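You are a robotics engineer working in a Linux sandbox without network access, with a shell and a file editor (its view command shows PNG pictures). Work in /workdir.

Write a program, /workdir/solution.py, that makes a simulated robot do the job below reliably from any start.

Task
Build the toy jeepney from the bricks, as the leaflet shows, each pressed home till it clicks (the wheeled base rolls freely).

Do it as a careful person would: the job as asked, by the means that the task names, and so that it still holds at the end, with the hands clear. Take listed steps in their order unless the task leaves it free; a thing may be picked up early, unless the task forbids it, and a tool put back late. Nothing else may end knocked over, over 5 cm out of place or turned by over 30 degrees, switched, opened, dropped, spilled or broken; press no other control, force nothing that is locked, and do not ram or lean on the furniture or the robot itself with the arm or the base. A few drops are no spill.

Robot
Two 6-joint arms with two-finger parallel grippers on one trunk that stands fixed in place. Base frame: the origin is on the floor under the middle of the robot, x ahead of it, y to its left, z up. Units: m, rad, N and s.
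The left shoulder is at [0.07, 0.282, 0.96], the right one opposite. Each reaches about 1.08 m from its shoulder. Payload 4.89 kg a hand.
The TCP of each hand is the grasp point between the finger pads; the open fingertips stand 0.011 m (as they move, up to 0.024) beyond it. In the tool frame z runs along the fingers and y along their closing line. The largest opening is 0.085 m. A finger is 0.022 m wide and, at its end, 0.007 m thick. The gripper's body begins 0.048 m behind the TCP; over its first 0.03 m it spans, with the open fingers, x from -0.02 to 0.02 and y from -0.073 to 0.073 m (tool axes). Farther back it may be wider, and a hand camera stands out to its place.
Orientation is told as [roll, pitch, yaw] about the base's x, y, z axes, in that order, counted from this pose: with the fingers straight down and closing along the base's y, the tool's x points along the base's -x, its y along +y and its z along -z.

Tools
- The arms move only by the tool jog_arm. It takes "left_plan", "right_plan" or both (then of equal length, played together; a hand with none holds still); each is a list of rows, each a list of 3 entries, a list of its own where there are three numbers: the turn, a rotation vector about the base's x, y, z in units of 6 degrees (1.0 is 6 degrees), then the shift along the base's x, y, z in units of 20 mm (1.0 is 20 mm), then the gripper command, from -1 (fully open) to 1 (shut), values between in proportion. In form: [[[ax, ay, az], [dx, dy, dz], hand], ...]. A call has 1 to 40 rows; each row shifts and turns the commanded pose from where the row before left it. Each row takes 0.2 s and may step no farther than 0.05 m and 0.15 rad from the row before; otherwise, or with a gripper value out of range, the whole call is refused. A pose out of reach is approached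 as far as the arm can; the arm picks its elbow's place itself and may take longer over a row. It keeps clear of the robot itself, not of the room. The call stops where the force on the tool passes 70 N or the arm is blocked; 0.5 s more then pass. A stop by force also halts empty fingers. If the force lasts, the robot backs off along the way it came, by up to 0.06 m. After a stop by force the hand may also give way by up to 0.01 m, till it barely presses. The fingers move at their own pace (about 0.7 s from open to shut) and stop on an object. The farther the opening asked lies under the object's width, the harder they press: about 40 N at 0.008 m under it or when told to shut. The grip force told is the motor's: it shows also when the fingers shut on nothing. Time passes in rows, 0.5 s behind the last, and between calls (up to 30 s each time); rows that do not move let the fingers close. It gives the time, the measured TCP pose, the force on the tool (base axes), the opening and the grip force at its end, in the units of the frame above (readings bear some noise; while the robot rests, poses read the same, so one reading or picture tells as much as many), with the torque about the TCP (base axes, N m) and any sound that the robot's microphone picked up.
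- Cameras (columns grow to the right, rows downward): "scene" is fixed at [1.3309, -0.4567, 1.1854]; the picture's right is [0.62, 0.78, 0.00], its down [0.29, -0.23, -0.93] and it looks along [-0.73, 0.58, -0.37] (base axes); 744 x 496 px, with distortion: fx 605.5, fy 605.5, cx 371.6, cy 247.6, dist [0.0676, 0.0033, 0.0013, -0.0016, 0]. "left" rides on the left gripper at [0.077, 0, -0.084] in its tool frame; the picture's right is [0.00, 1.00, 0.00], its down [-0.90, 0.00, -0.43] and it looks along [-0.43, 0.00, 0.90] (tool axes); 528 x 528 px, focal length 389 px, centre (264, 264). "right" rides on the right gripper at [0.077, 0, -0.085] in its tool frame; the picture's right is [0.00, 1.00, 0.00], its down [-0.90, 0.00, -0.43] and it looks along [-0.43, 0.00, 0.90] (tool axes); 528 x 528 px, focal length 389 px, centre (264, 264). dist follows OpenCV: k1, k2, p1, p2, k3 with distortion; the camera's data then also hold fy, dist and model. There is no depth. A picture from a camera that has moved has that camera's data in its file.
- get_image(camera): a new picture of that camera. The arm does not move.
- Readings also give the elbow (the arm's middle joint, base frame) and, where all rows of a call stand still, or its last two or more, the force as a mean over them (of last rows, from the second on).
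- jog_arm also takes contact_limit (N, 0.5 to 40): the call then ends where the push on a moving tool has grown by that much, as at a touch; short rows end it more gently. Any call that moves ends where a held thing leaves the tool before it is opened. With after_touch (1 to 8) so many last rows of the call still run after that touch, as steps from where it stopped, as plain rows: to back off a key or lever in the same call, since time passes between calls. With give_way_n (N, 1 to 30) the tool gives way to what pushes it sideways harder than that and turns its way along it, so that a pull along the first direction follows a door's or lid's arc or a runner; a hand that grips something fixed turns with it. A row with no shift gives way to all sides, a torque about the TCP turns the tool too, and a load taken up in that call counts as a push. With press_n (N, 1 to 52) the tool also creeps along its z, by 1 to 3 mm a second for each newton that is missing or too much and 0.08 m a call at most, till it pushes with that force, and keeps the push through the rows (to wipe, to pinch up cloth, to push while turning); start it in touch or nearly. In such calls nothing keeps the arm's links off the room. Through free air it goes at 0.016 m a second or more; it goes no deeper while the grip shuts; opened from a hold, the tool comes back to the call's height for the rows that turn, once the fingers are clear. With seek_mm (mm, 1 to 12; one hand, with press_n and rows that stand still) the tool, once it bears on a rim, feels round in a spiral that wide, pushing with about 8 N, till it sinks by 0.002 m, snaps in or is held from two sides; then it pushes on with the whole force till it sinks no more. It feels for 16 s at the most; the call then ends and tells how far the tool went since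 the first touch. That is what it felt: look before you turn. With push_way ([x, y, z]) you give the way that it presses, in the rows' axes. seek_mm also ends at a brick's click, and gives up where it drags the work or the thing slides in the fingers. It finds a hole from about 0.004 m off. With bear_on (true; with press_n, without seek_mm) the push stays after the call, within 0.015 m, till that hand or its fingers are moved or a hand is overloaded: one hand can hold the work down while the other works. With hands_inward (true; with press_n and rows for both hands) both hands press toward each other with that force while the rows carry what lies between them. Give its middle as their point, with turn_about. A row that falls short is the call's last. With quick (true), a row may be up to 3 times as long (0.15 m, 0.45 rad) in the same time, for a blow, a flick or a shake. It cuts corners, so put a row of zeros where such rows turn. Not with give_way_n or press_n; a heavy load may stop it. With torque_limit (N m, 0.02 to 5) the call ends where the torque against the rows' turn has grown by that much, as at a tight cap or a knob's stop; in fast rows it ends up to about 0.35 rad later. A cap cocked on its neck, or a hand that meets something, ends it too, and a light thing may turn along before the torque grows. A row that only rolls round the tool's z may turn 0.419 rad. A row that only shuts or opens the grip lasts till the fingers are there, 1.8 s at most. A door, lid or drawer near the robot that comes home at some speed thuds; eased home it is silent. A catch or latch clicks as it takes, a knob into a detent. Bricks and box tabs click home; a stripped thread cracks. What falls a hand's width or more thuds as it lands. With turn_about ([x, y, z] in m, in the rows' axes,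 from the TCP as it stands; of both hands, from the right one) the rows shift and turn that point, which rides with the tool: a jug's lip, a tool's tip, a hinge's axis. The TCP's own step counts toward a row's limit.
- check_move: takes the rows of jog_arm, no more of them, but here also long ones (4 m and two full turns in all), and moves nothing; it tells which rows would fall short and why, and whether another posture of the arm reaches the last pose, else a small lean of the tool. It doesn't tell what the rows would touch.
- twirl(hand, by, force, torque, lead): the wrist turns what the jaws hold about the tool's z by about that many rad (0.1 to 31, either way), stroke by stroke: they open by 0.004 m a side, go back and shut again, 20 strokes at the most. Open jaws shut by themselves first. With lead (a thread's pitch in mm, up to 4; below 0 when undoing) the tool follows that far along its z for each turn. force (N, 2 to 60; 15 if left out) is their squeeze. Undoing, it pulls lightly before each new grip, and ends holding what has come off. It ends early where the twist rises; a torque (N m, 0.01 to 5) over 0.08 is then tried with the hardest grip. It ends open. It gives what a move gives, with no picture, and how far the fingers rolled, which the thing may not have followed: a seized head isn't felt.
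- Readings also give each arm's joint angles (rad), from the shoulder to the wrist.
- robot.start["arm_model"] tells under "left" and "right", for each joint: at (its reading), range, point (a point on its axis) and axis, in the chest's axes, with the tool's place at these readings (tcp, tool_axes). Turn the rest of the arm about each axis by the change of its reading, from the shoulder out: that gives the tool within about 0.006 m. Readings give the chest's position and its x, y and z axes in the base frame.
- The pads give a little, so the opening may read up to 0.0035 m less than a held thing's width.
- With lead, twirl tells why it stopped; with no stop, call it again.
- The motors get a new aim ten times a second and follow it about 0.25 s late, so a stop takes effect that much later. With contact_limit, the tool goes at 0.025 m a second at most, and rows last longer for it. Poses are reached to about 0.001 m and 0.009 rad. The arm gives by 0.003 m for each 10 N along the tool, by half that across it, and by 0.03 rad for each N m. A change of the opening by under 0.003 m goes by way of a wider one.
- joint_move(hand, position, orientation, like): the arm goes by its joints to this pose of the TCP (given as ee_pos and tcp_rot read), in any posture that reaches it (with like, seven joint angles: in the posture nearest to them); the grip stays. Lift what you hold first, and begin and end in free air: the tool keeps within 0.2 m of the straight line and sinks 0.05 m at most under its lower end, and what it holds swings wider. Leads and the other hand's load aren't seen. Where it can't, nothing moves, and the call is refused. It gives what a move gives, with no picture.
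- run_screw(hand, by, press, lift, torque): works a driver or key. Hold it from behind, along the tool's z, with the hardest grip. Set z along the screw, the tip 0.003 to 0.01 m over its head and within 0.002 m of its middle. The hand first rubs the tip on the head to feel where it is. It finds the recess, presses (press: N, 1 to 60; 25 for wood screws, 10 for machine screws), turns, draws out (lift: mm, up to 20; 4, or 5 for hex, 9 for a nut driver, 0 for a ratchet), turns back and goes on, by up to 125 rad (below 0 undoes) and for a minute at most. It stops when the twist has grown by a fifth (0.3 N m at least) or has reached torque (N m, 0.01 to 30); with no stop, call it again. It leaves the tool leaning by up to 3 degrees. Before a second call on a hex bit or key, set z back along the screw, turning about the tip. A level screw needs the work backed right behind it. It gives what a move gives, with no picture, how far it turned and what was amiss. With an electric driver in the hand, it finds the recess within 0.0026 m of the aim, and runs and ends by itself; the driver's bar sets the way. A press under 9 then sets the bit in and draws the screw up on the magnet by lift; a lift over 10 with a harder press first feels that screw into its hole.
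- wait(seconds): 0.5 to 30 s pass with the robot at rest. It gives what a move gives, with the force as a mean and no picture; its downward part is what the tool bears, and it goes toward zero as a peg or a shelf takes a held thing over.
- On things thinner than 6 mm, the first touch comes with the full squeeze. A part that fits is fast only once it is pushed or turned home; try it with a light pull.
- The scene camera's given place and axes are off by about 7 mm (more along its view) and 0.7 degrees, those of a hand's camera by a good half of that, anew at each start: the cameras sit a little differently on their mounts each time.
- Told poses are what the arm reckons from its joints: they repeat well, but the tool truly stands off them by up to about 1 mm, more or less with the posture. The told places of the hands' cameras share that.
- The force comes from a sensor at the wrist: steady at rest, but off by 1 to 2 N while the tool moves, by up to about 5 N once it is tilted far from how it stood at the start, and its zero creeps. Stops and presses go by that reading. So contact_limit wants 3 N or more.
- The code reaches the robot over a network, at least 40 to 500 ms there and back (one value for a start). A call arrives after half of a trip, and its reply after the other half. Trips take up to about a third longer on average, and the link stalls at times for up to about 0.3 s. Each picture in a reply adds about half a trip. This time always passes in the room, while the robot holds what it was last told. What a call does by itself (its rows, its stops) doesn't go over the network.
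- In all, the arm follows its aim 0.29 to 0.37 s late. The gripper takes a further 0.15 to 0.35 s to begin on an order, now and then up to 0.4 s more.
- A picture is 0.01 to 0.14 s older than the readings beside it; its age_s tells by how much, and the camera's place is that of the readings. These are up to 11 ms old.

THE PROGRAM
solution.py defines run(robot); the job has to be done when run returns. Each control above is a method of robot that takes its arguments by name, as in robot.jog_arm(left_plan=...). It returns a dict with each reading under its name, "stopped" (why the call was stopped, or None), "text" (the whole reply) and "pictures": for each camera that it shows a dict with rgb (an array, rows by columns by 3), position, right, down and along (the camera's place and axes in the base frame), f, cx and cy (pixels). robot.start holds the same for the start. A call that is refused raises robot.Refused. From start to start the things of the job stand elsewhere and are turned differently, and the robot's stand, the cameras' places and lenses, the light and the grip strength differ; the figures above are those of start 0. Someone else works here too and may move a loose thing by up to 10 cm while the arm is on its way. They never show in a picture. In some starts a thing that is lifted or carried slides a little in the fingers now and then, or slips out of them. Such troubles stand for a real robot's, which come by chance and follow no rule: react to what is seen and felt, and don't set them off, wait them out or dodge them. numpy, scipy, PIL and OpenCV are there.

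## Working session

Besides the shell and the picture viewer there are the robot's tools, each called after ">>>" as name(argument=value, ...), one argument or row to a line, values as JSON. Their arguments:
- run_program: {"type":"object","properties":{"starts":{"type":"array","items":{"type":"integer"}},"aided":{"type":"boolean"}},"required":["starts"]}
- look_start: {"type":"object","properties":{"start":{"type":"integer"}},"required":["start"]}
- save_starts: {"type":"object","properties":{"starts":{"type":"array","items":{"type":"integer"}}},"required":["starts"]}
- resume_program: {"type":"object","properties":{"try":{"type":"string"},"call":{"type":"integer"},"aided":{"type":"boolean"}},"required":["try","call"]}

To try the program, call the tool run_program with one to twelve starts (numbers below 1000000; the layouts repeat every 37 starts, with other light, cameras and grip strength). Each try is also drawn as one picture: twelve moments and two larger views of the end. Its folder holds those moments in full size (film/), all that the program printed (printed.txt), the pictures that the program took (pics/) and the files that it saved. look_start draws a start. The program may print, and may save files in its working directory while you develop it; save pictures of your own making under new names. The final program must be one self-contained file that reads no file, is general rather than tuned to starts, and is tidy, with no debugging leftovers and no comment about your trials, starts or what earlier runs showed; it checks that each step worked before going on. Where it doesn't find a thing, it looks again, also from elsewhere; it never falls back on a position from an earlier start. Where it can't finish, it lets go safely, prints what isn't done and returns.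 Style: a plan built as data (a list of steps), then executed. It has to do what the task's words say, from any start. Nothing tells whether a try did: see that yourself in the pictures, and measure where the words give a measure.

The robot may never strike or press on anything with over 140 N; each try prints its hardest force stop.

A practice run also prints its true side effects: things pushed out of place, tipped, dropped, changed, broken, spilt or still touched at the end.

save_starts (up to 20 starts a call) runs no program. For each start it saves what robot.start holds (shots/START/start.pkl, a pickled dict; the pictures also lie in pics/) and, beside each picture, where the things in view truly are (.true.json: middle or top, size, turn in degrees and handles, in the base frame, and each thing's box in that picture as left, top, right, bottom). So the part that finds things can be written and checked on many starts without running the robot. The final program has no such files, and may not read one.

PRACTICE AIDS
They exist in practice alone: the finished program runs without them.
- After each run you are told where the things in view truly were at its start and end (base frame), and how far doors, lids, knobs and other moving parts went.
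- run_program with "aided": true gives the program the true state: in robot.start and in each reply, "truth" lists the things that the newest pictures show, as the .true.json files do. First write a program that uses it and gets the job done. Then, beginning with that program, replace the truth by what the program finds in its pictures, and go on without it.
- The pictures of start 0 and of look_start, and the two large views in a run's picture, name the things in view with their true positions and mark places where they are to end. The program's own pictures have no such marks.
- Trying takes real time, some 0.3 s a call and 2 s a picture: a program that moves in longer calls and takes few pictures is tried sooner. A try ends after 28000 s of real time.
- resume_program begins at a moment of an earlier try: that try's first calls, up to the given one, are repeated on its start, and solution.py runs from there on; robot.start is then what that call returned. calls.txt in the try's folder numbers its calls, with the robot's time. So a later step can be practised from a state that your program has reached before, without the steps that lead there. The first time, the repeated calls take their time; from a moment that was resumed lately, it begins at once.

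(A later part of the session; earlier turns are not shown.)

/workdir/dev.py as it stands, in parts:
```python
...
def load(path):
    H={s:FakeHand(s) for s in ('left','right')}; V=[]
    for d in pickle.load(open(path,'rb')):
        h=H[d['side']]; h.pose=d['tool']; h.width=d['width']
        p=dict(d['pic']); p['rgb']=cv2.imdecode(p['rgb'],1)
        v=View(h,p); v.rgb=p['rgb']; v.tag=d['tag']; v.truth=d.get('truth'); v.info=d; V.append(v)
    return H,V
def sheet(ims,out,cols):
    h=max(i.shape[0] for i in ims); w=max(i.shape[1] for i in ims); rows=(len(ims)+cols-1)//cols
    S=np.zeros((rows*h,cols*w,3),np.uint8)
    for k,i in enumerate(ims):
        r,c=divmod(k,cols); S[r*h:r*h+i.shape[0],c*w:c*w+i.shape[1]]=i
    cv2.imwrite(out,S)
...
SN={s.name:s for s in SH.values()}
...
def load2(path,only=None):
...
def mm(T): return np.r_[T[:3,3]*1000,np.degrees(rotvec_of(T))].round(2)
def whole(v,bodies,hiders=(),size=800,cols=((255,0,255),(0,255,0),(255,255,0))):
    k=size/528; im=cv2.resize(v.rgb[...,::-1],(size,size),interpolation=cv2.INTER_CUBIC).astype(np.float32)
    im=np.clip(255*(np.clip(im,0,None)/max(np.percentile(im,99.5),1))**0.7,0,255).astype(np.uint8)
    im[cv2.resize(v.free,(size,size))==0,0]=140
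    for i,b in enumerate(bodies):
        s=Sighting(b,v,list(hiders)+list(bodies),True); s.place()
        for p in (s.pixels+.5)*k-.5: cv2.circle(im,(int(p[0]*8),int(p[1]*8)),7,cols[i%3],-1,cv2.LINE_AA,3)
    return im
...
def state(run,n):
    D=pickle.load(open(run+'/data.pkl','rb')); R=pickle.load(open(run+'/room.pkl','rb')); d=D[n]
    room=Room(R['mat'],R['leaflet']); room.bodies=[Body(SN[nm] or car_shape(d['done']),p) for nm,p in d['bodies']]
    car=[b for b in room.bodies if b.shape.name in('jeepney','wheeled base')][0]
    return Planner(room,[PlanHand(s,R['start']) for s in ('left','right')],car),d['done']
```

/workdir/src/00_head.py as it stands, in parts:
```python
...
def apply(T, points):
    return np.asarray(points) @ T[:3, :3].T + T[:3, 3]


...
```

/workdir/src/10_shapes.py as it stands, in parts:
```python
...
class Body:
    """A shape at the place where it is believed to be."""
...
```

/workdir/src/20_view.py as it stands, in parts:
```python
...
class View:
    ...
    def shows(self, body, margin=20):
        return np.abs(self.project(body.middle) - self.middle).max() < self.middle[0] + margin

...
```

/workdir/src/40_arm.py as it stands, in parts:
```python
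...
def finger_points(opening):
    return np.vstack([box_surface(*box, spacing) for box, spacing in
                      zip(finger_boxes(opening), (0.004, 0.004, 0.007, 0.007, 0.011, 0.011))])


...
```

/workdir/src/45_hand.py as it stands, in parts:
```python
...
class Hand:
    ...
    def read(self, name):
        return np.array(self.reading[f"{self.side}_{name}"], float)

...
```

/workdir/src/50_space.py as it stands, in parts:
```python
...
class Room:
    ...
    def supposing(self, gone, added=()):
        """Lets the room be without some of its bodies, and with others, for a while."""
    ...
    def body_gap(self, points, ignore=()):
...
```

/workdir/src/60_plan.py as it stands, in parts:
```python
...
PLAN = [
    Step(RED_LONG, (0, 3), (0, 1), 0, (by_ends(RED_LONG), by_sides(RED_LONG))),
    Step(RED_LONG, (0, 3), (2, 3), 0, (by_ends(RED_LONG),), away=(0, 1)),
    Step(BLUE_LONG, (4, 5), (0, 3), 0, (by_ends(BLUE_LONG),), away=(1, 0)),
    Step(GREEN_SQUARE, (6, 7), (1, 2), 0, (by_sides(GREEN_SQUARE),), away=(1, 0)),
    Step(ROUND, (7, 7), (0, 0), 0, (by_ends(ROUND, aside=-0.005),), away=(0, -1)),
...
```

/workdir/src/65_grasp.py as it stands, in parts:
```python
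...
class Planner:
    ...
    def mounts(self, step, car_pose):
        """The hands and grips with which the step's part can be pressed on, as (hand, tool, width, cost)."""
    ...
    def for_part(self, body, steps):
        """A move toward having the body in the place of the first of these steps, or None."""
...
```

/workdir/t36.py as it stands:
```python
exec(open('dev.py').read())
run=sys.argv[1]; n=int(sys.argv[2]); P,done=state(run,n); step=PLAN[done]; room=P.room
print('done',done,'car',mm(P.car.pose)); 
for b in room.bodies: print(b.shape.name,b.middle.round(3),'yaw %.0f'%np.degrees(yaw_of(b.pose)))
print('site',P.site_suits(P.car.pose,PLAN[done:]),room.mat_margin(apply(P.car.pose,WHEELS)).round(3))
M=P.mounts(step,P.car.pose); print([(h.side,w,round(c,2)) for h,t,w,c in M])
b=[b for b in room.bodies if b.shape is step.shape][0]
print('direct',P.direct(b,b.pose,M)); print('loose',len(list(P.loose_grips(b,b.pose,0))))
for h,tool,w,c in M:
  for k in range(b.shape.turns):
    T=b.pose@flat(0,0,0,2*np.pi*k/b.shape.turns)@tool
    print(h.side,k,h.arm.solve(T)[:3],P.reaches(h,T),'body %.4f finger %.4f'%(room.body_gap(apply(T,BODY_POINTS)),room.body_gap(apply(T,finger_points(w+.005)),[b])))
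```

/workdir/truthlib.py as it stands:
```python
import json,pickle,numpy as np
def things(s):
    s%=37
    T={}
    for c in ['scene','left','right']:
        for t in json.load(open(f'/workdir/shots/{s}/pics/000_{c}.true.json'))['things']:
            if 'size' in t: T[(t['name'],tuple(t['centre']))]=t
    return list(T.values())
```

```bash
cd /workdir && cat src/40_arm.py src/30_room.py src/70_scout.py
```

```text
# ---------------------------------------------------------------- arms

DOWN = pose(rotvec=(0, np.pi, 0))
UPPER_ARM, FOREARM, WRIST_SIDE, WRIST_LINK, HAND_LENGTH = 0.425, 0.392, 0.134, 0.100, 0.242
MAX_OPENING = 0.085
MAX_STRETCH, MAX_ROLL = 0.811, 3.03
# The crossbeam, the mast and the parked left arm, as (middle, half sizes).
ROBOT_BOXES = (((0.05, 0, 0.77), (0.11, 0.52, 0.035)), ((0.02, 0, 1.2), (0.04, 0.04, 0.5)),
               ((0.01, 0.38, 1.15), (0.15, 0.18, 0.35)), ((0.2, 0.46, 1.37), (0.2, 0.13, 0.08)),
               ((0.38, 0.45, 1.27), (0.09, 0.085, 0.17)))


def hand_down(position, yaw=0.0):
    return flat(*position, yaw) @ DOWN


def tip_length(opening):
    """How far the fingertips stand beyond the TCP: they swing forward as they close."""
    return np.sqrt(0.0575 ** 2 - (opening / 2 - 0.0055) ** 2) - 0.033


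def finger_boxes(opening):
    """The fingers as boxes (low corner, high corner) in the tool frame."""
    tip, boxes = tip_length(opening), []
    for width, thick, near, far in ((0.011, 0.007, 0.0, 0.007), (0.011, 0.0135, 0.006, 0.038),
                                    (0.015, 0.030, 0.038, 0.058)):
        for side in (1, -1):
            y = sorted((side * opening / 2, side * (opening / 2 + thick)))
            boxes.append(((-width, y[0], tip - far), (width, y[1], tip - near)))
    return boxes


BODY_BOXES = [((-0.020, -0.073, -0.093), (0.020, 0.073, -0.046)),
              ((-0.058, -0.038, -0.130), (0.040, 0.038, -0.082)),
              ((0.040, -0.020, -0.122), (0.103, 0.020, -0.080))]


def box_surface(low, high, spacing):
    axes = [np.linspace(a, b, int(np.ceil((b - a) / spacing)) + 1) for a, b in zip(low, high)]
    grid = np.stack(np.meshgrid(*axes), -1).reshape(-1, 3)
    return grid[(np.isclose(grid, low) | np.isclose(grid, high)).any(axis=1)]


BODY_POINTS = np.vstack([box_surface(*box, 0.02) for box in BODY_BOXES])


@functools.lru_cache(256)
def finger_points(opening):
    return np.vstack([box_surface(*box, spacing) for box, spacing in
                      zip(finger_boxes(opening), (0.004, 0.004, 0.007, 0.007, 0.011, 0.011))])


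class Kinematics:
    """Closed-form posture of one arm (elbow up) for a pose of its tool."""

    def __init__(self, start, side):
        self.sign = 1 if side == "left" else -1
        self.origin = np.add(start["chest position"], start["arm_model"][side]["point"][0])
        self.robot_boxes = [(pose(np.multiply(middle, (1, -self.sign, 1))), np.array(half))
                            for middle, half in ROBOT_BOXES]

    def solve(self, T):
        """Whether T is reached, the arm's stretch, the wrist's roll, and balls round the links."""
        z = T[:3, 2]
        wrist = T[:3, 3] - HAND_LENGTH * z - self.origin
        radius = max(np.hypot(*wrist[:2]), WRIST_SIDE + 1e-6)
        heading = np.arctan2(wrist[1], wrist[0]) + self.sign * np.arcsin(WRIST_SIDE / radius)
        out = np.array([np.cos(heading), np.sin(heading), 0])
        across = np.array([-out[1], out[0], 0])
        link = unit(np.cross(z, across))
        knuckle = wrist - WRIST_LINK * link
        reach, height = knuckle @ out, knuckle[2]
        stretch = np.hypot(reach, height)
        roll = np.arctan2(link @ T[:3, 1], -link @ T[:3, 0])
        reached = 0.30 < stretch < MAX_STRETCH and abs(z @ across) < 0.9 and abs(roll) < MAX_ROLL
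        lift = np.arccos(np.clip((UPPER_ARM ** 2 + stretch ** 2 - FOREARM ** 2)
                                 / (2 * UPPER_ARM * stretch), -1, 1)) + np.arctan2(height, reach)
        elbow = UPPER_ARM * (np.cos(lift) * out + [0, 0, np.sin(lift)])
        forearm_end = reach * out + [0, 0, height]
        links = ((elbow, forearm_end, 0.055), (forearm_end, knuckle, 0.065), (knuckle, wrist, 0.062),
                 (wrist, wrist + 0.12 * z, 0.046))
        balls = np.array([[*(self.origin + a + t * (b - a)), r]
                          for a, b, r in links for t in np.linspace(0.2, 1, 5)])
        return reached, stretch, roll, balls

    def path(self, a, b, step=0.04, turn=0.13):
        """Poses on the straight line from a to b; the wrist rolls the way its range allows."""
        roll_a, roll_b = self.solve(a)[2], self.solve(b)[2]
        swing = turn_between(a[:3, 2], b[:3, 2])
        count = max(1, int(np.ceil(np.linalg.norm(b[:3, 3] - a[:3, 3]) / step)))
        while True:
            poses = [a]
            for t in np.arange(1, count) / count:
                T = shifted(turned(a, t * swing), t * (b[:3, 3] - a[:3, 3]))
                roll = wrap(roll_a + t * (roll_b - roll_a) - self.solve(T)[2])
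                poses.append(T @ pose(rotvec=(0, 0, roll)))
            poses.append(b)
            widest = max(np.linalg.norm(rotvec_of(q @ p.T)) for p, q in itertools.pairwise(
                T[:3, :3] for T in poses))
            if widest <= turn or count > 200:
                return poses[1:]
            count = max(count + 1, int(count * widest / turn))


# ---------------------------------------------------------------- mat and leaflet

LEAFLET_WIDTH, LEAFLET_LENGTH, LEAFLET_LEAN = 0.42, 0.305, np.radians(30)
LEAFLET_FACE = pose(rotvec=(np.pi / 2 - LEAFLET_LEAN, 0, 0))


def rectangle_rim(half_x, half_y, inset, count=14):
    """Points along a rectangle's four sides, set in from them by inset."""
    t = np.linspace(-0.9, 0.9, count)
    one, zero = np.ones(count), np.zeros(count)
    sides = [np.c_[t * half_x, s * (half_y - inset) * one, zero] for s in (1, -1)]
    return np.vstack(sides + [np.c_[s * (half_x - inset) * one, t * half_y, zero] for s in (1, -1)])


def best_outline(views, feature, rim, centre, spans, steps):
    """The (x, y, yaw) near centre where feature is higher just inside the rim than just outside."""
    centre, spans, steps = (np.array(a, float) for a in (centre, spans, steps))
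    images = [feature(view) for view in views]
    for _ in range(3):
        axes = [c + np.arange(-span, span + 1e-9, step) for c, span, step in zip(centre, spans, steps)]
        shifts = np.stack(np.meshgrid(axes[0], axes[1], [0.0]), -1).reshape(-1, 1, 3)
        best = (-np.inf, None)
        for yaw in axes[2]:
            inner, outer = (apply(flat(0, 0, TABLE_Z, yaw), rim(s * max(0.7 * steps[0], 0.003))) + shifts
                            for s in (1, -1))
            total, count = 0, 0
            for view, image in zip(views, images):
                (a, seen_a), (b, seen_b) = (view.lookup(image, view.project(p)) for p in (inner, outer))
                total = total + np.clip(a - b, -0.3, 1) * (seen_a & seen_b)
                count = count + (seen_a & seen_b)
            scores = (total / (count + 0.5)).mean(axis=1)
            if scores.max() > best[0]:
                best = (scores.max(), np.append(shifts[scores.argmax(), 0, :2], yaw))
        centre, spans, steps = best[1], 1.5 * steps, steps / 2.5
    return best[0], flat(centre[0], centre[1], TABLE_Z, centre[2])


def find_mat(views):
    """The beige mat is less red than the wood all round it."""
    def rim(inset):
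        return rectangle_rim(*MAT_SIZE[:2] / 2, inset) + [0, 0, MAT_SIZE[2]]

    def paleness(view):
        return cv2.blur(view.log[..., 1] - view.log[..., 0], (3, 3)) / 0.12

    return best_outline(views, paleness, rim, (0.70, 0.05, 0), (0.24, 0.32, np.pi / 2), (0.016, 0.016, 0.06))


def colour_of_mat(views, mat):
    grid = np.stack(np.meshgrid(np.linspace(-0.29, 0.29, 40), np.linspace(-0.14, 0.14, 20), [MAT_SIZE[2]]), -1)
    samples = [view.lookup(view.log, view.project(apply(mat, grid))) for view in views]
    return np.median(np.vstack([colours[seen] for colours, seen in samples]), axis=0)


def find_leaflet(views, mat):
    """The leaflet leans back from one long side of the mat; its pose is that of its lower edge."""
    def rim(inset):
        points = rectangle_rim(LEAFLET_WIDTH / 2, LEAFLET_LENGTH / 2, inset)
        return apply(LEAFLET_FACE, points + [0, LEAFLET_LENGTH / 2, 0])

    def whiteness(view):
        return cv2.blur(view.log[..., 2] - view.log[..., 0], (3, 3)) / 0.35

    sides = [mat @ flat(0, 0, 0, turn) @ flat(0, MAT_SIZE[1] / 2 + 0.03) for turn in (0, np.pi)]
    return max((best_outline(views, whiteness, rim, (*T[:2, 3], yaw_of(T)), (0.14, 0.14, 0.15), (0.014, 0.014, 0.05))
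                for T in sides), key=lambda found: found[0])


# ---------------------------------------------------------------- looking round

OVERVIEW = {"left": (((0.45, 0.25, 1.10), 0.0), ((0.65, 0.10, 1.10), 0.87)),
            "right": (((0.50, -0.05, 1.10), 0.52), ((0.78, -0.12, 1.08), 0.35))}
PARKED = {"left": hand_down((0.40, 0.45, 1.12)), "right": hand_down((0.40, -0.45, 1.12))}
# Places to look at, in the mat's axes, and from how far.
SWEEPS = (([(x, 0) for x in (-0.3, -0.1, 0.1, 0.3)], 0.38),
          (list(itertools.product((-0.4, -0.2, 0, 0.2, 0.4), (-0.14, 0.1))), 0.27))


class Scout:
    """Moves the hands through free air, takes pictures and keeps the room up to date."""

    def __init__(self, robot):
        self.ears = Ears()
        self.hands = [Hand(robot, side, self.ears) for side in PARKED]
        self.room = self.car = None

    def hands_near(self, point):
        return sorted(self.hands, key=lambda hand: np.linalg.norm(point[:2] - hand.arm.origin[:2]))

    def park(self, hand):
        if separation(hand.aim, PARKED[hand.side])[0] > 0.02:
            self.travel(hand, PARKED[hand.side])

    def travel(self, hand, goal, opening=None):
        """Takes the tool to the goal round everything known, with the other hand out of the way."""
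        points = np.vstack([finger_points(hand.width), finger_points(opening or hand.width), hand.load])
        poses = self.room.route(hand, hand.aim, goal, points, 0.025 if hand.held else 0.04)
        if poses is None:
            raise Trouble("there is no free way for the arm")
        for other in self.hands:
            if other is not hand and goal is not PARKED[hand.side]:
                self.park(other)
        stopped = hand.follow(poses + [goal], opening)
        if stopped or separation(hand.pose, goal)[0] > 0.006:
            if separation(hand.pose, goal)[0] > 0.006:
                self.room.barred.append((hand, goal))
            raise Trouble("the arm did not arrive")

    def look(self, hand, target, distance, count, earlier=()):
        """Pictures of the target from steep directions that differ from each other and from earlier views."""
        options, views = list(self.room.viewpoints(hand, target, distance)) if count > 0 else [], []

        def merit(option):
            T, sight = option
            novelty = min([np.linalg.norm(sight - unit(target - view.camera[:3, 3])) for view in [*earlier, *views]]
                          + [0.6])
            return 2 * novelty - sight[2] - 0.1 * abs(hand.arm.solve(T)[2] - hand.arm.solve(hand.aim)[2])

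        barred = len(self.room.barred)
        while options and len(views) < count and len(self.room.barred) < barred + 2:
            options.sort(key=merit)
            with contextlib.suppress(Trouble):
                self.travel(hand, options.pop()[0], MAX_OPENING)
                views.append(hand.picture())
        return views

    def views_of(self, target, distance, count, earlier=()):
        """Pictures of the target by the nearer hand; failing that by the other one, or from farther off."""
        views = []
        for farther, hand in itertools.product((0, 0.06, 0.13), self.hands_near(target)):
            views += self.look(hand, target, distance + farther, count - len(views), [*earlier, *views])
        return views

    def sweep(self, places, distance, earlier=()):
        """Two pictures of each of these places, given in the mat's axes."""
        targets = [apply(self.room.mat, (x, y, 0.01)) for x, y in places]
        return [view for target in sorted(targets, key=lambda target: -target[1])
                for view in self.views_of(target, distance, 2, earlier)]

    def search(self, views, shapes):
        corners = apply(self.room.mat, corners_of((-0.5, -0.32, 0.006), (0.5, 0.3, 0.04)))
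        return detect(views, shapes, self.room, corners.min(axis=0), corners.max(axis=0))

    def seek(self, shape, near=None, also=()):
        """Finds and inspects one more body of this shape: near the point where it was, or anywhere on the table."""
        log("seek", shape.name, near) #D
        wanted, views = [shape, *also], []

        def best_of(found):
            log("  found", [(b.shape.name, round(float(b.score), 2), against_truth(b, views[-1])) for b in found]) #D
            closer = (self.inspect(body) for body in sorted(found, key=lambda body: -body.score)
                      if body.shape.colour == shape.colour)
            return next((body for body in closer if body and body.shape is shape), None)

        for distance in (0.3, 0.24) if near is not None else ():
            target = np.r_[near[:2], MAT_Z + 0.02]
            views += self.views_of(target, distance, 3, views)
            on_car = self.car in self.room.bodies and np.linalg.norm(target - self.car.middle) < 0.13
            height = 0.02 + (self.car.shape.size[2] if on_car else 0)
            found = best_of(detect(views, [shape], self.room, target - (0.15, 0.15, 0.023), target + (0.15, 0.15, height)))
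            if found:
                return found
        for places, distance in SWEEPS:
            views += self.sweep(places, distance, views)
            found = best_of(self.search(views, wanted))
            if found:
                return found
        raise Trouble(f"the {shape.name} is nowhere to be seen")

    def inspect(self, body):
        """Looks at the body from close by; returns what stands there now, or None."""
        room, colour = self.room, body.shape.colour
        shapes = [shape for shape in SHAPES if shape.colour == colour] or [body.shape]
        views, best = [], body
        for count in (2, 1):
            views += self.views_of(body.middle, 0.17 + 0.2 * (body.shape.size[2] - 0.02), count, views)
            with room.supposing([body]):
                images = {view: evidence(view, colour, room, room.bodies) for view in views}
                options = [Body(best.shape, best.pose), identify([body.middle], shapes, images, room, room.bodies)]
                best = max(options, key=lambda option: refine(option, images, room, room.bodies))
            log("inspect", views[-1].number, best.shape.name, [round(float(o.score), 2) for o in options], against_truth(best, views[-1])) #D
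            if not 0.9 < best.score < SURE_SCORE + 0.1:
                break
        room.bodies.remove(body)
        if best.score < FAIR_SCORE:
            return None
        room.bodies.append(best)
        return best

    def find_car(self):
        """Makes sure of where the car stands; a part that lay on it is taken to have gone along."""
        before = self.car.pose
        car = self.car in self.room.bodies and self.inspect(self.car) or self.seek(self.car.shape, self.car.middle)
        self.room.bodies = [body for body in self.room.bodies if body is car or body.shape is not car.shape]
        self.car = car
        for body in self.room.bodies:
            if body is not car and box_distance(body.middle, before @ pose((0, 0, 0.08)), (0.064, 0.032, 0.045)) < 0:
                body.pose = car.pose @ inverse(before) @ body.pose

    def find_room(self):
        """Finds the mat and the leaflet from high above."""
        views = []
        for hand in self.hands:
            hand.line(hand_down((*hand.aim[:2, 3], 1.11)))
        for hand in reversed(self.hands):
            for other in self.hands:
                if other is not hand:
                    other.line(PARKED[other.side])
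            for position, yaw in OVERVIEW[hand.side]:
                hand.line(hand_down(position, yaw))
                views.append(hand.picture())
        mat = find_mat(views)[1]
        self.room = Room(mat, find_leaflet(views, mat)[1])
        for hand in self.hands:
            hand.mat_colour = colour_of_mat([view for view in views if view.hand is hand], mat)
        return views

    def calibrate(self, base):
        """Sets the mounts of both cameras right on the base; returns the pictures taken for it."""
        views = [view for hand in reversed(self.hands) for view in self.look(hand, base.middle, 0.19, 4)]
        on_mat = self.room.mat_margin(apply(base.pose, BASE.corners)).min() > 0.005
        if on_mat:
            base.pose = flat(*base.pose[:2, 3], MAT_Z, yaw_of(base.pose))
        return views, Belief(base.pose, LEVEL if on_mat else STIFF)

    def survey(self):
        """Finds the base, sets the cameras right on it, and then finds the other parts."""
        views = self.find_room()
        views += self.sweep(*SWEEPS[0])
        room = self.room
        base = max(self.search(views, [BASE]), key=lambda body: body.score, default=None) or self.seek(BASE)
        room.bodies = [base]
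        close, belief = self.calibrate(base)
        fit({base: belief}, close + views, COARSE + 2 * FINE, (), self.hands)
        log("calibrated", [round(edge_support(base, [v], []).mean(), 2).item() for v in close]) #D
        for hand in self.hands:
            hand.doubt = 0.002
        self.search(views, [step.shape for step in PLAN])
        fit({body: Belief(body.pose, LEVEL if np.abs(body.pose[2, :3]).max() > 0.9999 else STIFF)
             for body in room.bodies if body.score > SURE_SCORE or body is base},
            close + views, FINE, room.bodies, self.hands)
        self.car = base
```

```bash
cd /workdir && python3 t36.py runs/025_start3 46 2>&1 | tail -40; cat dev.py | head -60
```

```text
done 1 car [618.25  86.64 729.03  -0.01   0.04  76.23]
red one-by-two brick [0.519 0.198 0.738] yaw 20
blue two-by-four brick [0.736 0.044 0.738] yaw 154
green two-by-two brick [0.374 0.168 0.738] yaw 75
green sloped brick [ 0.596 -0.048  0.738] yaw 121
yellow round brick [0.764 0.119 0.739] yaw 22
yellow round brick [ 0.67  -0.015  0.738] yaw -4
yellow two-by-six plate [ 0.695 -0.101  0.732] yaw 29
yellow two-by-six plate [0.317 0.041 0.728] yaw 130
white window frame [0.875 0.075 0.748] yaw 162
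white window frame [0.448 0.124 0.748] yaw 65
white window frame [ 0.311 -0.057  0.743] yaw 106
white window frame [0.608 0.08  0.761] yaw 130
orange two-by-two brick [ 0.607 -0.124  0.735] yaw 77
red two-by-four brick [ 1.037 -0.071  0.729] yaw 168
jeepney [0.618 0.087 0.755] yaw 76
site True [0.138 0.138 0.16  0.16  0.086 0.086 0.065 0.065]
[('left', np.float64(0.0635), np.float64(0.29)), ('right', np.float64(0.0635), np.float64(0.86)), ('right', np.float64(0.0635), np.float64(0.36))]
direct None
loose 4
left 0 (np.False_, np.float64(0.9860247213248103), np.float64(-1.7074745328703984)) False body 0.0300 finger 0.0300
left 1 (np.False_, np.float64(0.9860247213248103), np.float64(1.434118120719395)) False body 0.0300 finger 0.0300
right 0 (np.False_, np.float64(0.9292317114487666), np.float64(1.9903449308948908)) False body 0.0300 finger 0.0300
right 1 (np.False_, np.float64(0.9292317114487666), np.float64(-1.1512477226949023)) False body 0.0300 finger 0.0300
right 0 (np.False_, np.float64(0.9292317114487666), np.float64(-1.1512477226949025)) False body 0.0300 finger 0.0300
right 1 (np.False_, np.float64(0.9292317114487666), np.float64(1.990344930894891)) False body 0.0300 finger 0.0300
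import re,glob,pickle,time,sys,os
for f in sorted(glob.glob('/workdir/src/*.py')):
    exec(compile(open(f).read(),f,'exec'))
from truthlib import things
np.set_printoptions(suppress=True,precision=3,linewidth=170)
class FakeHand:
    def __init__(s,side):
        s.side=side; s.mount=np.eye(4); s.doubt=0.005; s.mat_colour=None; s.told_mount=CAMERA_ON_TOOL
def load(path):
    H={s:FakeHand(s) for s in ('left','right')}; V=[]
    for d in pickle.load(open(path,'rb')):
        h=H[d['side']]; h.pose=d['tool']; h.width=d['width']
        p=dict(d['pic']); p['rgb']=cv2.imdecode(p['rgb'],1)
        v=View(h,p); v.rgb=p['rgb']; v.tag=d['tag']; v.truth=d.get('truth'); v.info=d; V.append(v)
    return H,V
def sheet(ims,out,cols):
    h=max(i.shape[0] for i in ims); w=max(i.shape[1] for i in ims); rows=(len(ims)+cols-1)//cols
    S=np.zeros((rows*h,cols*w,3),np.uint8)
    for k,i in enumerate(ims):
        r,c=divmod(k,cols); S[r*h:r*h+i.shape[0],c*w:c*w+i.shape[1]]=i
    cv2.imwrite(out,S)
SH={'dark grey wheeled base':BASE,'red two-by-four brick':RED_LONG,'blue two-by-four brick':BLUE_LONG,'green two-by-two brick':GREEN_SQUARE,'yellow round brick':ROUND,'green two-by-two sloped brick':SLOPE,'white one-by-four window frame':WINDOW,'yellow two-by-six building plate':PLATE,'orange two-by-two brick':ORANGE_SQUARE,'red one-by-two brick':RED_SHORT}
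def truths(V):
    T={}
    for v in V:
        for t in v.truth or []:
            if t['name'] in SH: T[t['name'],tuple(np.round(t['centre'],3))]=t
    return list(T.values())
def tbody(t): return Body(SH[t['name']],flat(*t['centre'][:2],t['foot_top_z'][0],np.radians(t['yaw'])))
def crop(v,bodies,half=None,size=400,hiders=(),fine=True,col=(255,0,255),centre=None):
    b=bodies[0]; c=v.project(b.middle if centre is None else centre)
    half=half or int(0.62*np.linalg.norm(b.shape.size)*v.focal/np.linalg.norm(b.middle-v.camera[:3,3]))+8
    k=size/(2*half); M=np.array([[k,0,size/2-k*c[0]],[0,k,size/2-k*c[1]]])
    im=cv2.warpAffine(v.rgb[...,::-1].astype(np.float32),M,(size,size),flags=cv2.INTER_CUBIC)
    im=np.clip(255*(np.clip(im,0,None)/max(np.percentile(im,99.5),1))**0.7,0,255).astype(np.uint8)
    for b in bodies:
        s=Sighting(b,v,hiders,fine); s.place()
        for p in s.pixels@M[:,:2].T+M[:,2]: cv2.circle(im,(int(p[0]*8),int(p[1]*8)),8,col,-1,cv2.LINE_AA,3)
    return im
RUNS={s:f'runs/010_start{s}/data.pkl' for s in (6,19,20,11,28,34,32,0)}; RUNS[27]='runs/009_start27/data.pkl'
def matcol(H,V):
    mat=find_mat([v for v in V if v.tag=='over'])[1]
    P=apply(mat,np.stack(np.meshgrid(np.linspace(-.29,.29,40),np.linspace(-.14,.14,20),[.009]),-1).reshape(-1,3))
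    for v in V:
        c,ok=v.lookup(v.log,v.project(P)); v.matc=np.median(c[ok],axis=0) if ok.sum()>10 else None
    for h in H.values(): h.mat_colour=np.median([v.matc for v in V if v.hand is h and v.matc is not None],axis=0)
    return mat
SN={s.name:s for s in SH.values()}
def loadcal(s):
    H,V=load(RUNS[s]); m,B,mat=pickle.load(open('cal.pkl','rb'))[s]
    for k in H: H[k].mount=m[k]
    matcol(H,V)
    return H,V,[Body(SN[n],p) for n,p in B],mat
def target_of(v,B):
    if not v.tag.startswith('close'): return [b for b in B if b.shape is BASE and v.tag=='calib']
    p=np.array(v.tag.split()[-2:],float)
    return [b for b in B if np.linalg.norm(b.middle[:2]-p)<0.01]
PAL=dict(red=(0,0,255),orange=(0,140,255),yellow=(0,255,255),green=(0,200,0),blue=(255,60,0),white=(255,255,255),dark=(200,0,200))
def labels(v):
    im=(v.rgb[...,::-1]*0.35).astype(np.float32)
```

```bash
cd /workdir && cat > t40.py <<'E'
exec(open('dev.py').read())
run=sys.argv[1]; n=int(sys.argv[2]); P,done=state(run,n); step=PLAN[done]; room=P.room
R=pickle.load(open(run+'/room.pkl','rb'))
for n_,p,s in R['bodies']: print(n_,mm(p),round(s,2))
b=[b for b in room.bodies if b.shape is step.shape][0]
for hand,tool,width,cost in P.mounts(step,P.car.pose):
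    print(hand.side, room.body_gap(apply(P.car.pose @ step.slot @ tool, finger_points(width + 0.008)),[P.car,b]))
ph=[x for x in room.bodies if x is not P.car and np.linalg.norm(x.middle-P.car.middle)<.04]
with room.supposing(ph):
    m=P.for_part(b,PLAN[done:]); print(m and (m.hand.side,mm(m.goal)))
E
python3 t40.py runs/025_start3 46; head -30 runs/025_start3/log.txt | cut -c1-200; cat src/55_find.py
```

```text
wheeled base [617.81  85.01 728.69  -0.02  -0.07  76.55] 1.41
red one-by-two brick [518.63 197.99 728.71   0.     0.    19.75] 1.66
red two-by-four brick [966.28 -38.97 728.83  -0.    -0.01  95.14] 1.67
red two-by-four brick [1036.97  -71.31  719.5    -0.01    0.01  167.97] 1.66
blue two-by-four brick [735.61  43.93 728.83   0.03   0.01 153.68] 1.8
green two-by-two brick [373.64 168.04 728.79   0.     0.    74.94] 1.69
green sloped brick [595.69 -47.9  728.79  -0.    -0.   121.27] 1.81
yellow round brick [763.52 118.72 728.92   0.    -0.01  22.31] 1.57
yellow round brick [669.73 -14.94 728.75  -0.01  -0.01  -4.28] 1.55
yellow two-by-six plate [ 695.42 -100.99  728.66   -0.02    0.02   29.22] 1.74
yellow two-by-six plate [317.36  41.   724.44  -7.19  -3.29 129.57] 1.68
white window frame [875.43  74.91 728.81  -0.04   0.08 162.16] 1.57
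white window frame [447.58 124.09 728.7    0.03  -0.02  65.31] 1.56
white window frame [311.3  -57.21 762.32 108.63 143.52   0.01] 1.14
white window frame [605.99  98.83 760.74  64.29  72.34 -64.28] 1.16
orange two-by-two brick [ 606.89 -120.78  725.36   14.18  -11.54   77.07] 1.71
left -0.005695443240889058
right -0.005695443240889072
right -0.005695443240889058
('right', array([810.05, -30.66, 729.  ,   0.  ,   0.  , 145.67]))
  100 calibrated [0.78, 0.71, 0.81, 0.82, 0.76, 0.8, 0.78, 0.8]
  100 survey 16 bodies; min score 1.14 [array([ 3.1,  0.7,  0.4,  0. , -0.2, -0. ]), array([ 3.5, -1.1,  2.1,  0.5,  0.1, -0.2])]
  100 STEP 0 red two-by-four brick
  142 inspect 21 red two-by-four brick [1.86, 1.86] err [ 0.2 -0.1 -0.5] tilt 0
  142   offset [  -7.4 -352.7  -32.     0.1    0.1   18.4] side 363.5 high -32.0
  142 move red two-by-four brick right [810.  -30.7 729.    0.    0.   94.9] tool tilt 25
  148    track 22 brick 0.87 [-0.2 -0.1 -0.  -0.   0.  -0. ] 
  153   down [-0.4 -0.1  0.2 -0.   0.  -0.3]
  155   width 63.7 of 63.5 39.6
  156    track 23 brick 0.86 [-0.2 -0.2 -0.   0.2 -0.3  0. ] 
  160    track 24 brick 0.87 [ 0.  -0.1 -0.1 -0.  -0.   0.1] 
  164     > stopped in row 10 (right hand): touch w 63.7
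  164   set down [ -4.9  -0.1 -10.8   0.1  -0.1  -0.3]
  174 inspect 26 red two-by-four brick [1.82, 1.82] err [ 0.  -0.5 -0.9] tilt 0
  174   offset [ -35.7 -197.8  -32.2    0.1    0.    18.8] side 208.9 high -32.2
  174 move red two-by-four brick right direct tool tilt 0
  181    track 27 brick 0.85 [-0.1  0.1 -0.  -0.  -0.  -0.3] 
  185   down [ 0.  -0.5  0.4 -0.2  0.3  0.3]
  187   width 63.7 of 63.5 40.5
  189    track 28 brick 0.82 [-0.3 -0.3  0.1 -0.3  0.   0.3] 
  193    track 29 brick 0.78 [ 0.  0.  0. -0. -0.  0.] 
  193    track 29 base 0.84 [-0.  -0.2  0.1  0.1 -0.1  0.1] 
  193   offset [ 0.2  0.4 20.3 -0.2 -0.1 -0.4] side 0.6 high 20.3
  196    track 30 brick 0.81 [ 0.  0.  0. -0. -0.  0.] 
  196    track 30 base 0.85 [-0.   0.2 -0.   0.1 -0.  -0. ] 
  196   offset [ 0.3  0.4  8.  -0.3 -0.1 -0.3] side 0.6 high 8.0
  201   lined up [-0.3, 0.17, -0.0] tol 0.39
  203     > stopped in row 7 (right hand): touch w 63.7
  203    track 31 brick 0.83 [-0.   0.  -0.   0.1  0.  -0. ] 
  203    track 31 base 0.85 [ 0.2 -0.5 -0.   0.1 -0.  -0.4] 
# ---------------------------------------------------------------- finding the parts

COARSE = (("outline", 0.008), ("outline", 0.004), ("outline", 0.003))
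FINE = (("outline", 0.002), ("edges", 0.0015), ("edges", 0.001), ("edges", 0.0007))
LEVEL = (0.02, 0.02, 0.0003, 0.002, 0.002, 0.5)
STIFF = (0.02, 0.02, 0.002, 0.08, 0.08, 0.5)
LOOSE = (0.01, 0.01, 0.005, 0.3, 0.3, 0.3)
FAIR_SCORE, SURE_SCORE = 1.1, 1.35
POOR_SUPPORT, FAIR_SUPPORT, CAR_SUPPORT, GOOD_SUPPORT = 0.35, 0.45, 0.54, 0.7


def evidence(view, colour, room, known):
    """The view's map of a colour, blank where the fingers, the leaflet or known bodies account for the picture."""
    image = view.colour(colour) * view.free
    if set(colour.split()) & set(GREY_LIGHTNESS):
        image[(view.outline([room.leaflet_corners]) > 0) & (image > 0)] = 0
    known = [member for body in known for member in body.members]
    for other in {body.shape.colour for body in known}:
        covered = view.outline([apply(body.pose, corners) for body in known for corners in body.shape.hulls
                                if body.shape.colour == other and view.shows(body, 150)])
        image[(cv2.dilate(covered, np.ones((5, 5))) > 0) & (view.colour(other) > -0.3)] = 0
    return image


def overlap(body, images):
    """The share of the body's outline and of the colour round it that the two have in common."""
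    common = differing = 0
    for view, image in images.items():
        if view.shows(body):
            scale = view.focal / np.linalg.norm(body.middle - view.camera[:3, 3])
            rim = int(0.008 * scale)
            pixels = view.project(apply(body.pose, body.shape.corners))
            (left, top), (right, bottom) = np.clip([pixels.min(axis=0) - rim, pixels.max(axis=0) + rim + 1],
                                                   0, len(image)).astype(int)
            if right > left and bottom > top:
                patch = image[top:bottom, left:right]
                mask = view.outline([apply(body.pose, c) for c in body.shape.hulls])[top:bottom, left:right]
                inside = patch[mask > 0]
                around = patch[cv2.dilate(mask, np.ones((2 * rim + 1,) * 2)) > mask]
                common += inside.clip(0).sum() / scale
                differing += (around.clip(0).sum() - inside.clip(None, 0).sum()) / scale
    return common / (common + differing + 1e-3)


def edge_support(body, views, hiders):
    """For each visible edge point of the body, how well it lies on an edge in the picture."""
    support = [np.zeros(1)]
    for view in views:
        if view.shows(body):
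            seen = Sighting(body, view, hiders, fine=view.is_close(body))
            reach = max(0.0006 * seen.scale, 1.0)
            if seen.match_edges(reach):
                support.append(seen.weights * np.exp(-0.5 * (seen.offsets / reach) ** 2))
    return np.concatenate(support)


def track(body, view, belief, hiders, twists):
    """Follows a body that may have shifted by about one of the twists; returns how well it then lies on the picture."""
    hiders = [other for other in hiders if other is not body]

    def attempt(twist, stages):
        trial = Body(body.shape, belief.pose)
        nudge(trial, (np.reshape(twist, (2, 3)) @ belief.frame[:3, :3].T).ravel())
        fit({trial: Belief(trial.pose, belief.spreads, belief.frame)}, [view], stages, hiders)
        trial.score = edge_support(trial, [view], hiders).mean()
        return trial

    best = attempt(np.zeros(6), FINE[1:])
    if best.score < GOOD_SUPPORT:
        trials = [attempt(sign * np.array(twist), stages) for twist in twists for sign in (1, -1)
                  for stages in (FINE[1:], COARSE + FINE)]
        best = max([best] + [trial for trial in trials if trial.score > best.score + 0.04], key=lambda b: b.score)
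    body.pose = best.pose
    return best.score


def spots(images, size, low, high):
    """Places in the box from low to high where the views agree on a blob of this size, best first."""
    step = 0.004
    grid = np.stack(np.meshgrid(*map(np.arange, low, high, (step, step, 0.008)), indexing="ij"), -1)
    total, count = np.zeros(grid.shape[:3]), np.zeros(grid.shape[:3])
    for view, image in images.items():
        value, seen = view.lookup(image, view.project(grid))
        total += seen * np.where(value > 0, np.sqrt(value.clip(0)), value / 2)
        count += seen & (value != 0)
    votes = (total / (count + 0.7)).clip(0) ** 2
    blob = [ndimage.gaussian_filter(votes, (k * size / step, k * size / step, 0.5), mode="nearest") for k in (1, 2.5)]
    blob = blob[0] - 0.8 * blob[1]
    peaks = np.argwhere((blob == ndimage.maximum_filter(blob, (7, 7, 99))) & (blob > 0.03))
    for i, j, k in sorted(peaks, key=lambda peak: -blob[tuple(peak)]):
        layer = ndimage.gaussian_filter(votes[..., k], 1)
        regions = ndimage.label(layer > 0.4 * layer[i, j])[0]
        cells = grid[..., k, :][regions == regions[i, j]]
        yield cells[np.linalg.norm(cells - grid[i, j, k], axis=1) < 0.1].mean(axis=0), grid[i, j, k]


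def resting_poses(shape):
    """The ways the shape can lie, each as a list of its turns about the vertical."""
    tumbles = [(0, 0, 0)]
    if BASE.colour not in shape.colour:
        tumbles += [(2, 0, 0), (1, 0, 0)] + [(0, 1, 0)] * (shape.turns < 4) + [(-1, 0, 0), (0, -1, 0)] * (shape.turns < 2)
    for tumble in tumbles:
        span = 2 * np.pi / (1 if 1 in np.abs(tumble) else shape.turns)
        rest = pose(rotvec=np.multiply(tumble, np.pi / 2)) @ pose(-shape.middle)
        rest[2, 3] -= apply(rest, shape.corners)[:, 2].min()
        yield [flat(0, 0, 0, yaw) @ rest for yaw in np.arange(0, span - 0.01, np.pi / 10)]


def refine(body, images, room, known):
    """Fits all six freedoms of the body, lays it level if that is how it rests, and rates the result."""
    fit({body: Belief(body.pose, LOOSE)}, images, FINE, known)
    if body.shape is ROUND and tilt_of(body.pose) > 0.7:
        body.pose = body.pose @ flat(0, 0, 0, np.arctan2(body.pose[2, 1], body.pose[2, 0]))
    lean = lean_of(body.pose)
    level = Body(body.shape, body.pose)
    nudge(level, np.r_[0, 0, 0, lean])
    corners = apply(level.pose, body.shape.corners)
    margins = room.mat_margin(corners)
    gap = (MAT_Z if margins.max() > 0.003 else TABLE_Z) - corners[:, 2].min()
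    astride = margins.min() < 0.003 and margins.max() > -0.003
    if np.linalg.norm(lean) < (0.04 if astride else 0.2) and abs(gap) < (0.002 if astride else 0.006):
        body.pose = shifted(level.pose, gap * Z_AXIS)
        fit({body: Belief(body.pose, LEVEL)}, images, FINE[1:], known)
    support = edge_support(body, images, known)
    body.score = overlap(body, images) + support.mean()
    return body.score + 0.25 * np.log(len(support)) + 0.05 * body.pose[2, 2] - min(40 * room.misfit(body), 0.25)


def shortlist(bodies, count, spread):
    """The best few upright and the best few tumbled guesses for each shape."""
    bodies = sorted(bodies, key=lambda body: -body.score)
    groups = {}
    for body in bodies:
        if body.score >= bodies[0].score - spread:
            groups.setdefault((body.shape, body.pose[2, 2] > 0.7), []).append(body)
    return [body for group in groups.values() for body in group[:count]]


def identify(places, shapes, images, room, known):
    """The shape and pose that best explain the blob at these places."""
    images = dict(sorted(((view, image) for view, image in images.items()
                          if view.lookup(view.free, view.project(places[0]))[1]),
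                         key=lambda item: np.linalg.norm(item[0].camera[:3, 3] - places[0]))[:4])
    sight = sum(unit(places[0] - view.camera[:3, 3]) for view in images) - 1e-3 * Z_AXIS

    def toward(spot, point):
        """The level shift that takes the point onto the line of sight through the spot."""
        return spot + sight * (point[2] - spot[2]) / sight[2] - point

    def rated(shape, T):
        return Body(shape, T, overlap(Body(shape, T), images) + 0.04 * T[2, 2])

    guesses = []
    for spot in places[:1 + (np.linalg.norm(places[0] - places[-1]) > 0.008)]:
        low = spot * [1, 1, 0] + (MAT_Z + 0.01) * Z_AXIS
        raised = spot[2] > MAT_Z + DECK_H + 0.008 and BASE.colour not in shapes[0].colour
        floors = [pose(spot - 0.01 * Z_AXIS)] if raised else room.floors(low + toward(spot, low))
        for floor, shape in itertools.product(floors, shapes):
            for turns in resting_poses(shape):
                bodies = [rated(shape, shifted(floor @ T, toward(spot, apply(floor @ T, shape.middle)))) for T in turns]
                scores = np.array([body.score for body in bodies])
                peaks = np.flatnonzero(scores == ndimage.maximum_filter1d(scores, 3, mode="wrap"))
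                guesses += [bodies[k] for k in peaks[np.argsort(-scores[peaks])[:4]]]
    fitted = []
    for body in shortlist(guesses, 7, 0.3):
        fit({body: Belief(body.pose, STIFF)}, images, COARSE, known)
        fitted.append(max((rated(body.shape, body.pose @ pose((hop, 0, 0))) for hop in (0, PITCH, -PITCH)),
                          key=lambda body: body.score))
    best = max(shortlist(fitted, 4, 0.15), key=lambda body: refine(body, images, room, known))
    refine(best, images, room, known)
    return best


def detect(views, wanted, room, low, high):
    """Adds to the room what the views show, in the box from low to high, in the colours of the wanted shapes."""
    found = []
    for colour in dict.fromkeys(shape.colour for shape in wanted):
        shapes = [shape for shape in dict.fromkeys(SHAPES + wanted) if shape.colour == colour]
        size = min(np.sqrt(shape.size[0] * shape.size[1]) for shape in shapes) / 3
        count = sum(shape.colour == colour for shape in wanted)
        sure, tried = 0, []
        while sure < count and len(tried) < count + 4:
            images = {view: evidence(view, colour, room, room.bodies) for view in views}
            places = next((places for places in spots(images, size, low, high) if room.may_hold_part(places[0])
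                           and all(np.linalg.norm(places[1] - other) > 0.012 for other in tried)), None)
            if places is None:
                break
            tried.append(places[1])
            body = identify(places, shapes, images, room, room.bodies)
            if body.score > FAIR_SCORE and all(np.linalg.norm(body.middle - b.middle) > 0.012 for b in room.bodies):
                found.append(body)
                room.bodies.append(body)
                sure += body.score > SURE_SCORE
    return found
```

```bash
cd /workdir && cat t23.py | head -20; sed -n 60,100p dev.py; cat src/18_colour.py
```

```text
from dev import *
run=sys.argv[1]; k=int(sys.argv[2]); half=int(sys.argv[3]); N=list(map(int,sys.argv[4:]))
H,V=load2(run,only=N+[n+1 for n in N]); ims=[]
for n in N:
    v=V[n]; d=V[n+1].info
    B=[Body(SN[nm] or car_shape(d['done']),p) for nm,p in d['bodies']]
    car=[b for b in B if b.shape.name in('jeepney','wheeled base')][0]
    L=[car]+([Body(SN[d['held']],v.tool@d['hold'])] if d['held'] else [])
    ims.append(zoom(v,apply(car.pose,PLAN[k].slot[:3,3]+[0,0,.01]),half,560,L))
    ims.append(zoom(v,apply(car.pose,PLAN[k].slot[:3,3]+[0,0,.01]),half,560,[]))
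sheet(ims,'/tmp/z.png',2)
    im=(v.rgb[...,::-1]*0.35).astype(np.float32)
    for k in ('dark','white','red','orange','yellow','green','blue'):
        w=np.clip(v.colour(k),0,1)[...,None]; im=im*(1-w)+w*np.array(PAL[k])
    im[(v.colour('dark')>0)&(v.colour('white')>0)]=(255,170,255)
    im[v.free==0]*=.3
    return im.astype(np.uint8)
INV=[RED_LONG]*2+[RED_SHORT,BLUE_LONG,GREEN_SQUARE,SLOPE,ORANGE_SQUARE]+[PLATE]*2+[ROUND]*2+[BASE]+[WINDOW]*3
def compare(found,T,verbose=False):
    left=list(found); out=[]
    for t in T:
        c=[b for b in left if b.shape is SH[t['name']]]
        mid=lambda b:apply(b.pose,[0,0,t['size'][2]/2])
        b=min(c,key=lambda b:np.linalg.norm(mid(b)-t['centre'])) if c else None
        if b is None or np.linalg.norm(mid(b)-t['centre'])>0.02: print('   MISSING',t['name'],t['centre'],t['tilt']); continue
        left.remove(b); e=(mid(b)-t['centre'])*1000; k=b.shape.turns
        dy=0 if b.shape is ROUND else np.degrees(wrap(k*(yaw_of(b.pose)-np.radians(t['yaw'])))/k); dt=np.degrees(tilt_of(b.pose))-t['tilt']
        bad=np.linalg.norm(e)>2 or abs(dy)>3 or abs(dt)>3
        if bad or verbose or b.score<1.3: print('   ','BAD' if bad else '',b.shape.name,t['centre'],'e',e.round(1),'dyaw %.1f tilt %.0f/%d score %.2f'%(dy,np.degrees(tilt_of(b.pose)),t['tilt'],b.score))
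    for b in left: print('   FALSE',b.shape.name,b.middle,'%.2f'%b.score)
def load2(path,only=None):
    V=[]; H={}
    D=pickle.load(open(path if path.endswith('pkl') else path+'/data.pkl','rb'))
    last={d['side']:d for d in D}
    for k,d in last.items():
        h=H[k]=FakeHand(k); h.mount=d['mount']; h.mat_colour=d['mat_colour']; h.told_mount=d['told_mount']; h.doubt=.002
    for i,d in enumerate(D):
        if only is not None and i not in only: V.append(None); continue
        h=H[d['side']]; h.width=d['width']; p=dict(d['pic']); p['rgb']=cv2.imdecode(p['rgb'],1)
        h.pose=camera_pose(p)@inverse(d['told_mount']) if re.search('runs/01[0-7]',path) else d['tool']
        v=View(h,p); v.rgb=p['rgb']; v.tag=d['tag']; v.truth=d.get('truth'); v.info=d; V.append(v)
    return H,V
def mm(T): return np.r_[T[:3,3]*1000,np.degrees(rotvec_of(T))].round(2)
def whole(v,bodies,hiders=(),size=800,cols=((255,0,255),(0,255,0),(255,255,0))):
    k=size/528; im=cv2.resize(v.rgb[...,::-1],(size,size),interpolation=cv2.INTER_CUBIC).astype(np.float32)
    im=np.clip(255*(np.clip(im,0,None)/max(np.percentile(im,99.5),1))**0.7,0,255).astype(np.uint8)
    im[cv2.resize(v.free,(size,size))==0,0]=140
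    for i,b in enumerate(bodies):
        s=Sighting(b,v,list(hiders)+list(bodies),True); s.place()
        for p in (s.pixels+.5)*k-.5: cv2.circle(im,(int(p[0]*8),int(p[1]*8)),7,cols[i%3],-1,cv2.LINE_AA,3)
    return im
SN['jeepney']=None
# ---------------------------------------------------------------- colours

# Where each colour lies in the plane of (log red/green, log blue/green), the mat being at (0, 0).
# Shade leaves these ratios alone; gloss draws them toward grey along the given line.
COLOUR_LINES = {
    "ground": [(0.0, 0.0), (0.09, -0.09), (0.12, -0.19)],
    "grey": [(-0.06, 0.10), (-0.11, 0.21)],
    "red": [(0.35, 0.08), (1.0, 0.02), (2.5, -0.05)],
    "orange": [(0.33, -0.11), (0.50, -0.33), (0.62, -0.80), (0.70, -2.5)],
    "yellow": [(0.17, -0.33), (0.24, -0.70), (0.28, -2.5)],
    "green": [(-0.30, -0.04), (-0.70, -0.33), (-2.5, -0.80)],
    "blue": [(-0.12, 0.42), (-0.30, 0.68), (-0.80, 0.92), (-2.5, 1.1)],
}
# How well a grey pixel's lightness (log, against the mat) suits white and dark plastic.
GREY_LIGHTNESS = {"white": ((-0.9, -0.6, -0.2, 0.05), (-1, 0.25, 0.35, 1)),
                  "dark": ((-0.6, -0.3, 0.1, 0.3), (1, 0.6, 0.3, -1))}
COLOUR_STEP, COLOUR_RANGE = 0.01, 2.5


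def colour_tables():
    """For each colour, a table from 1 (clearly this colour) to -1 (clearly another)."""
    cells, distance = round(2 * COLOUR_RANGE / COLOUR_STEP), {}
    for name, line in COLOUR_LINES.items():
        image = np.ones((cells, cells), np.uint8)
        cv2.polylines(image, [np.round(np.add(line, COLOUR_RANGE) / COLOUR_STEP).astype(np.int32)], False, 0)
        distance[name] = ndimage.distance_transform_edt(image).astype(np.float32) * COLOUR_STEP
    return {name: np.clip((np.min([d for other, d in distance.items() if other != name], axis=0) - own) / 0.07, -1, 1)
            for name, own in distance.items()}


COLOUR_TABLES = colour_tables()
```

```bash
cd /workdir && cat > t41.py <<'E'
from dev import *
run=sys.argv[1]; N=list(map(int,sys.argv[2:]))
H,V=load2(run,only=N); R=pickle.load(open(run+'/room.pkl','rb'))
W=[Body(SN[n],p) for n,p,s in R['bodies'] if s<1.3]
sheet([whole(V[n],[b for b in W if V[n].shows(b)],size=600) for n in N],'/tmp/z.png',3)
E
python3 t41.py runs/025_start3 4 5 6 7 13 17
```

```text
(no output)
```

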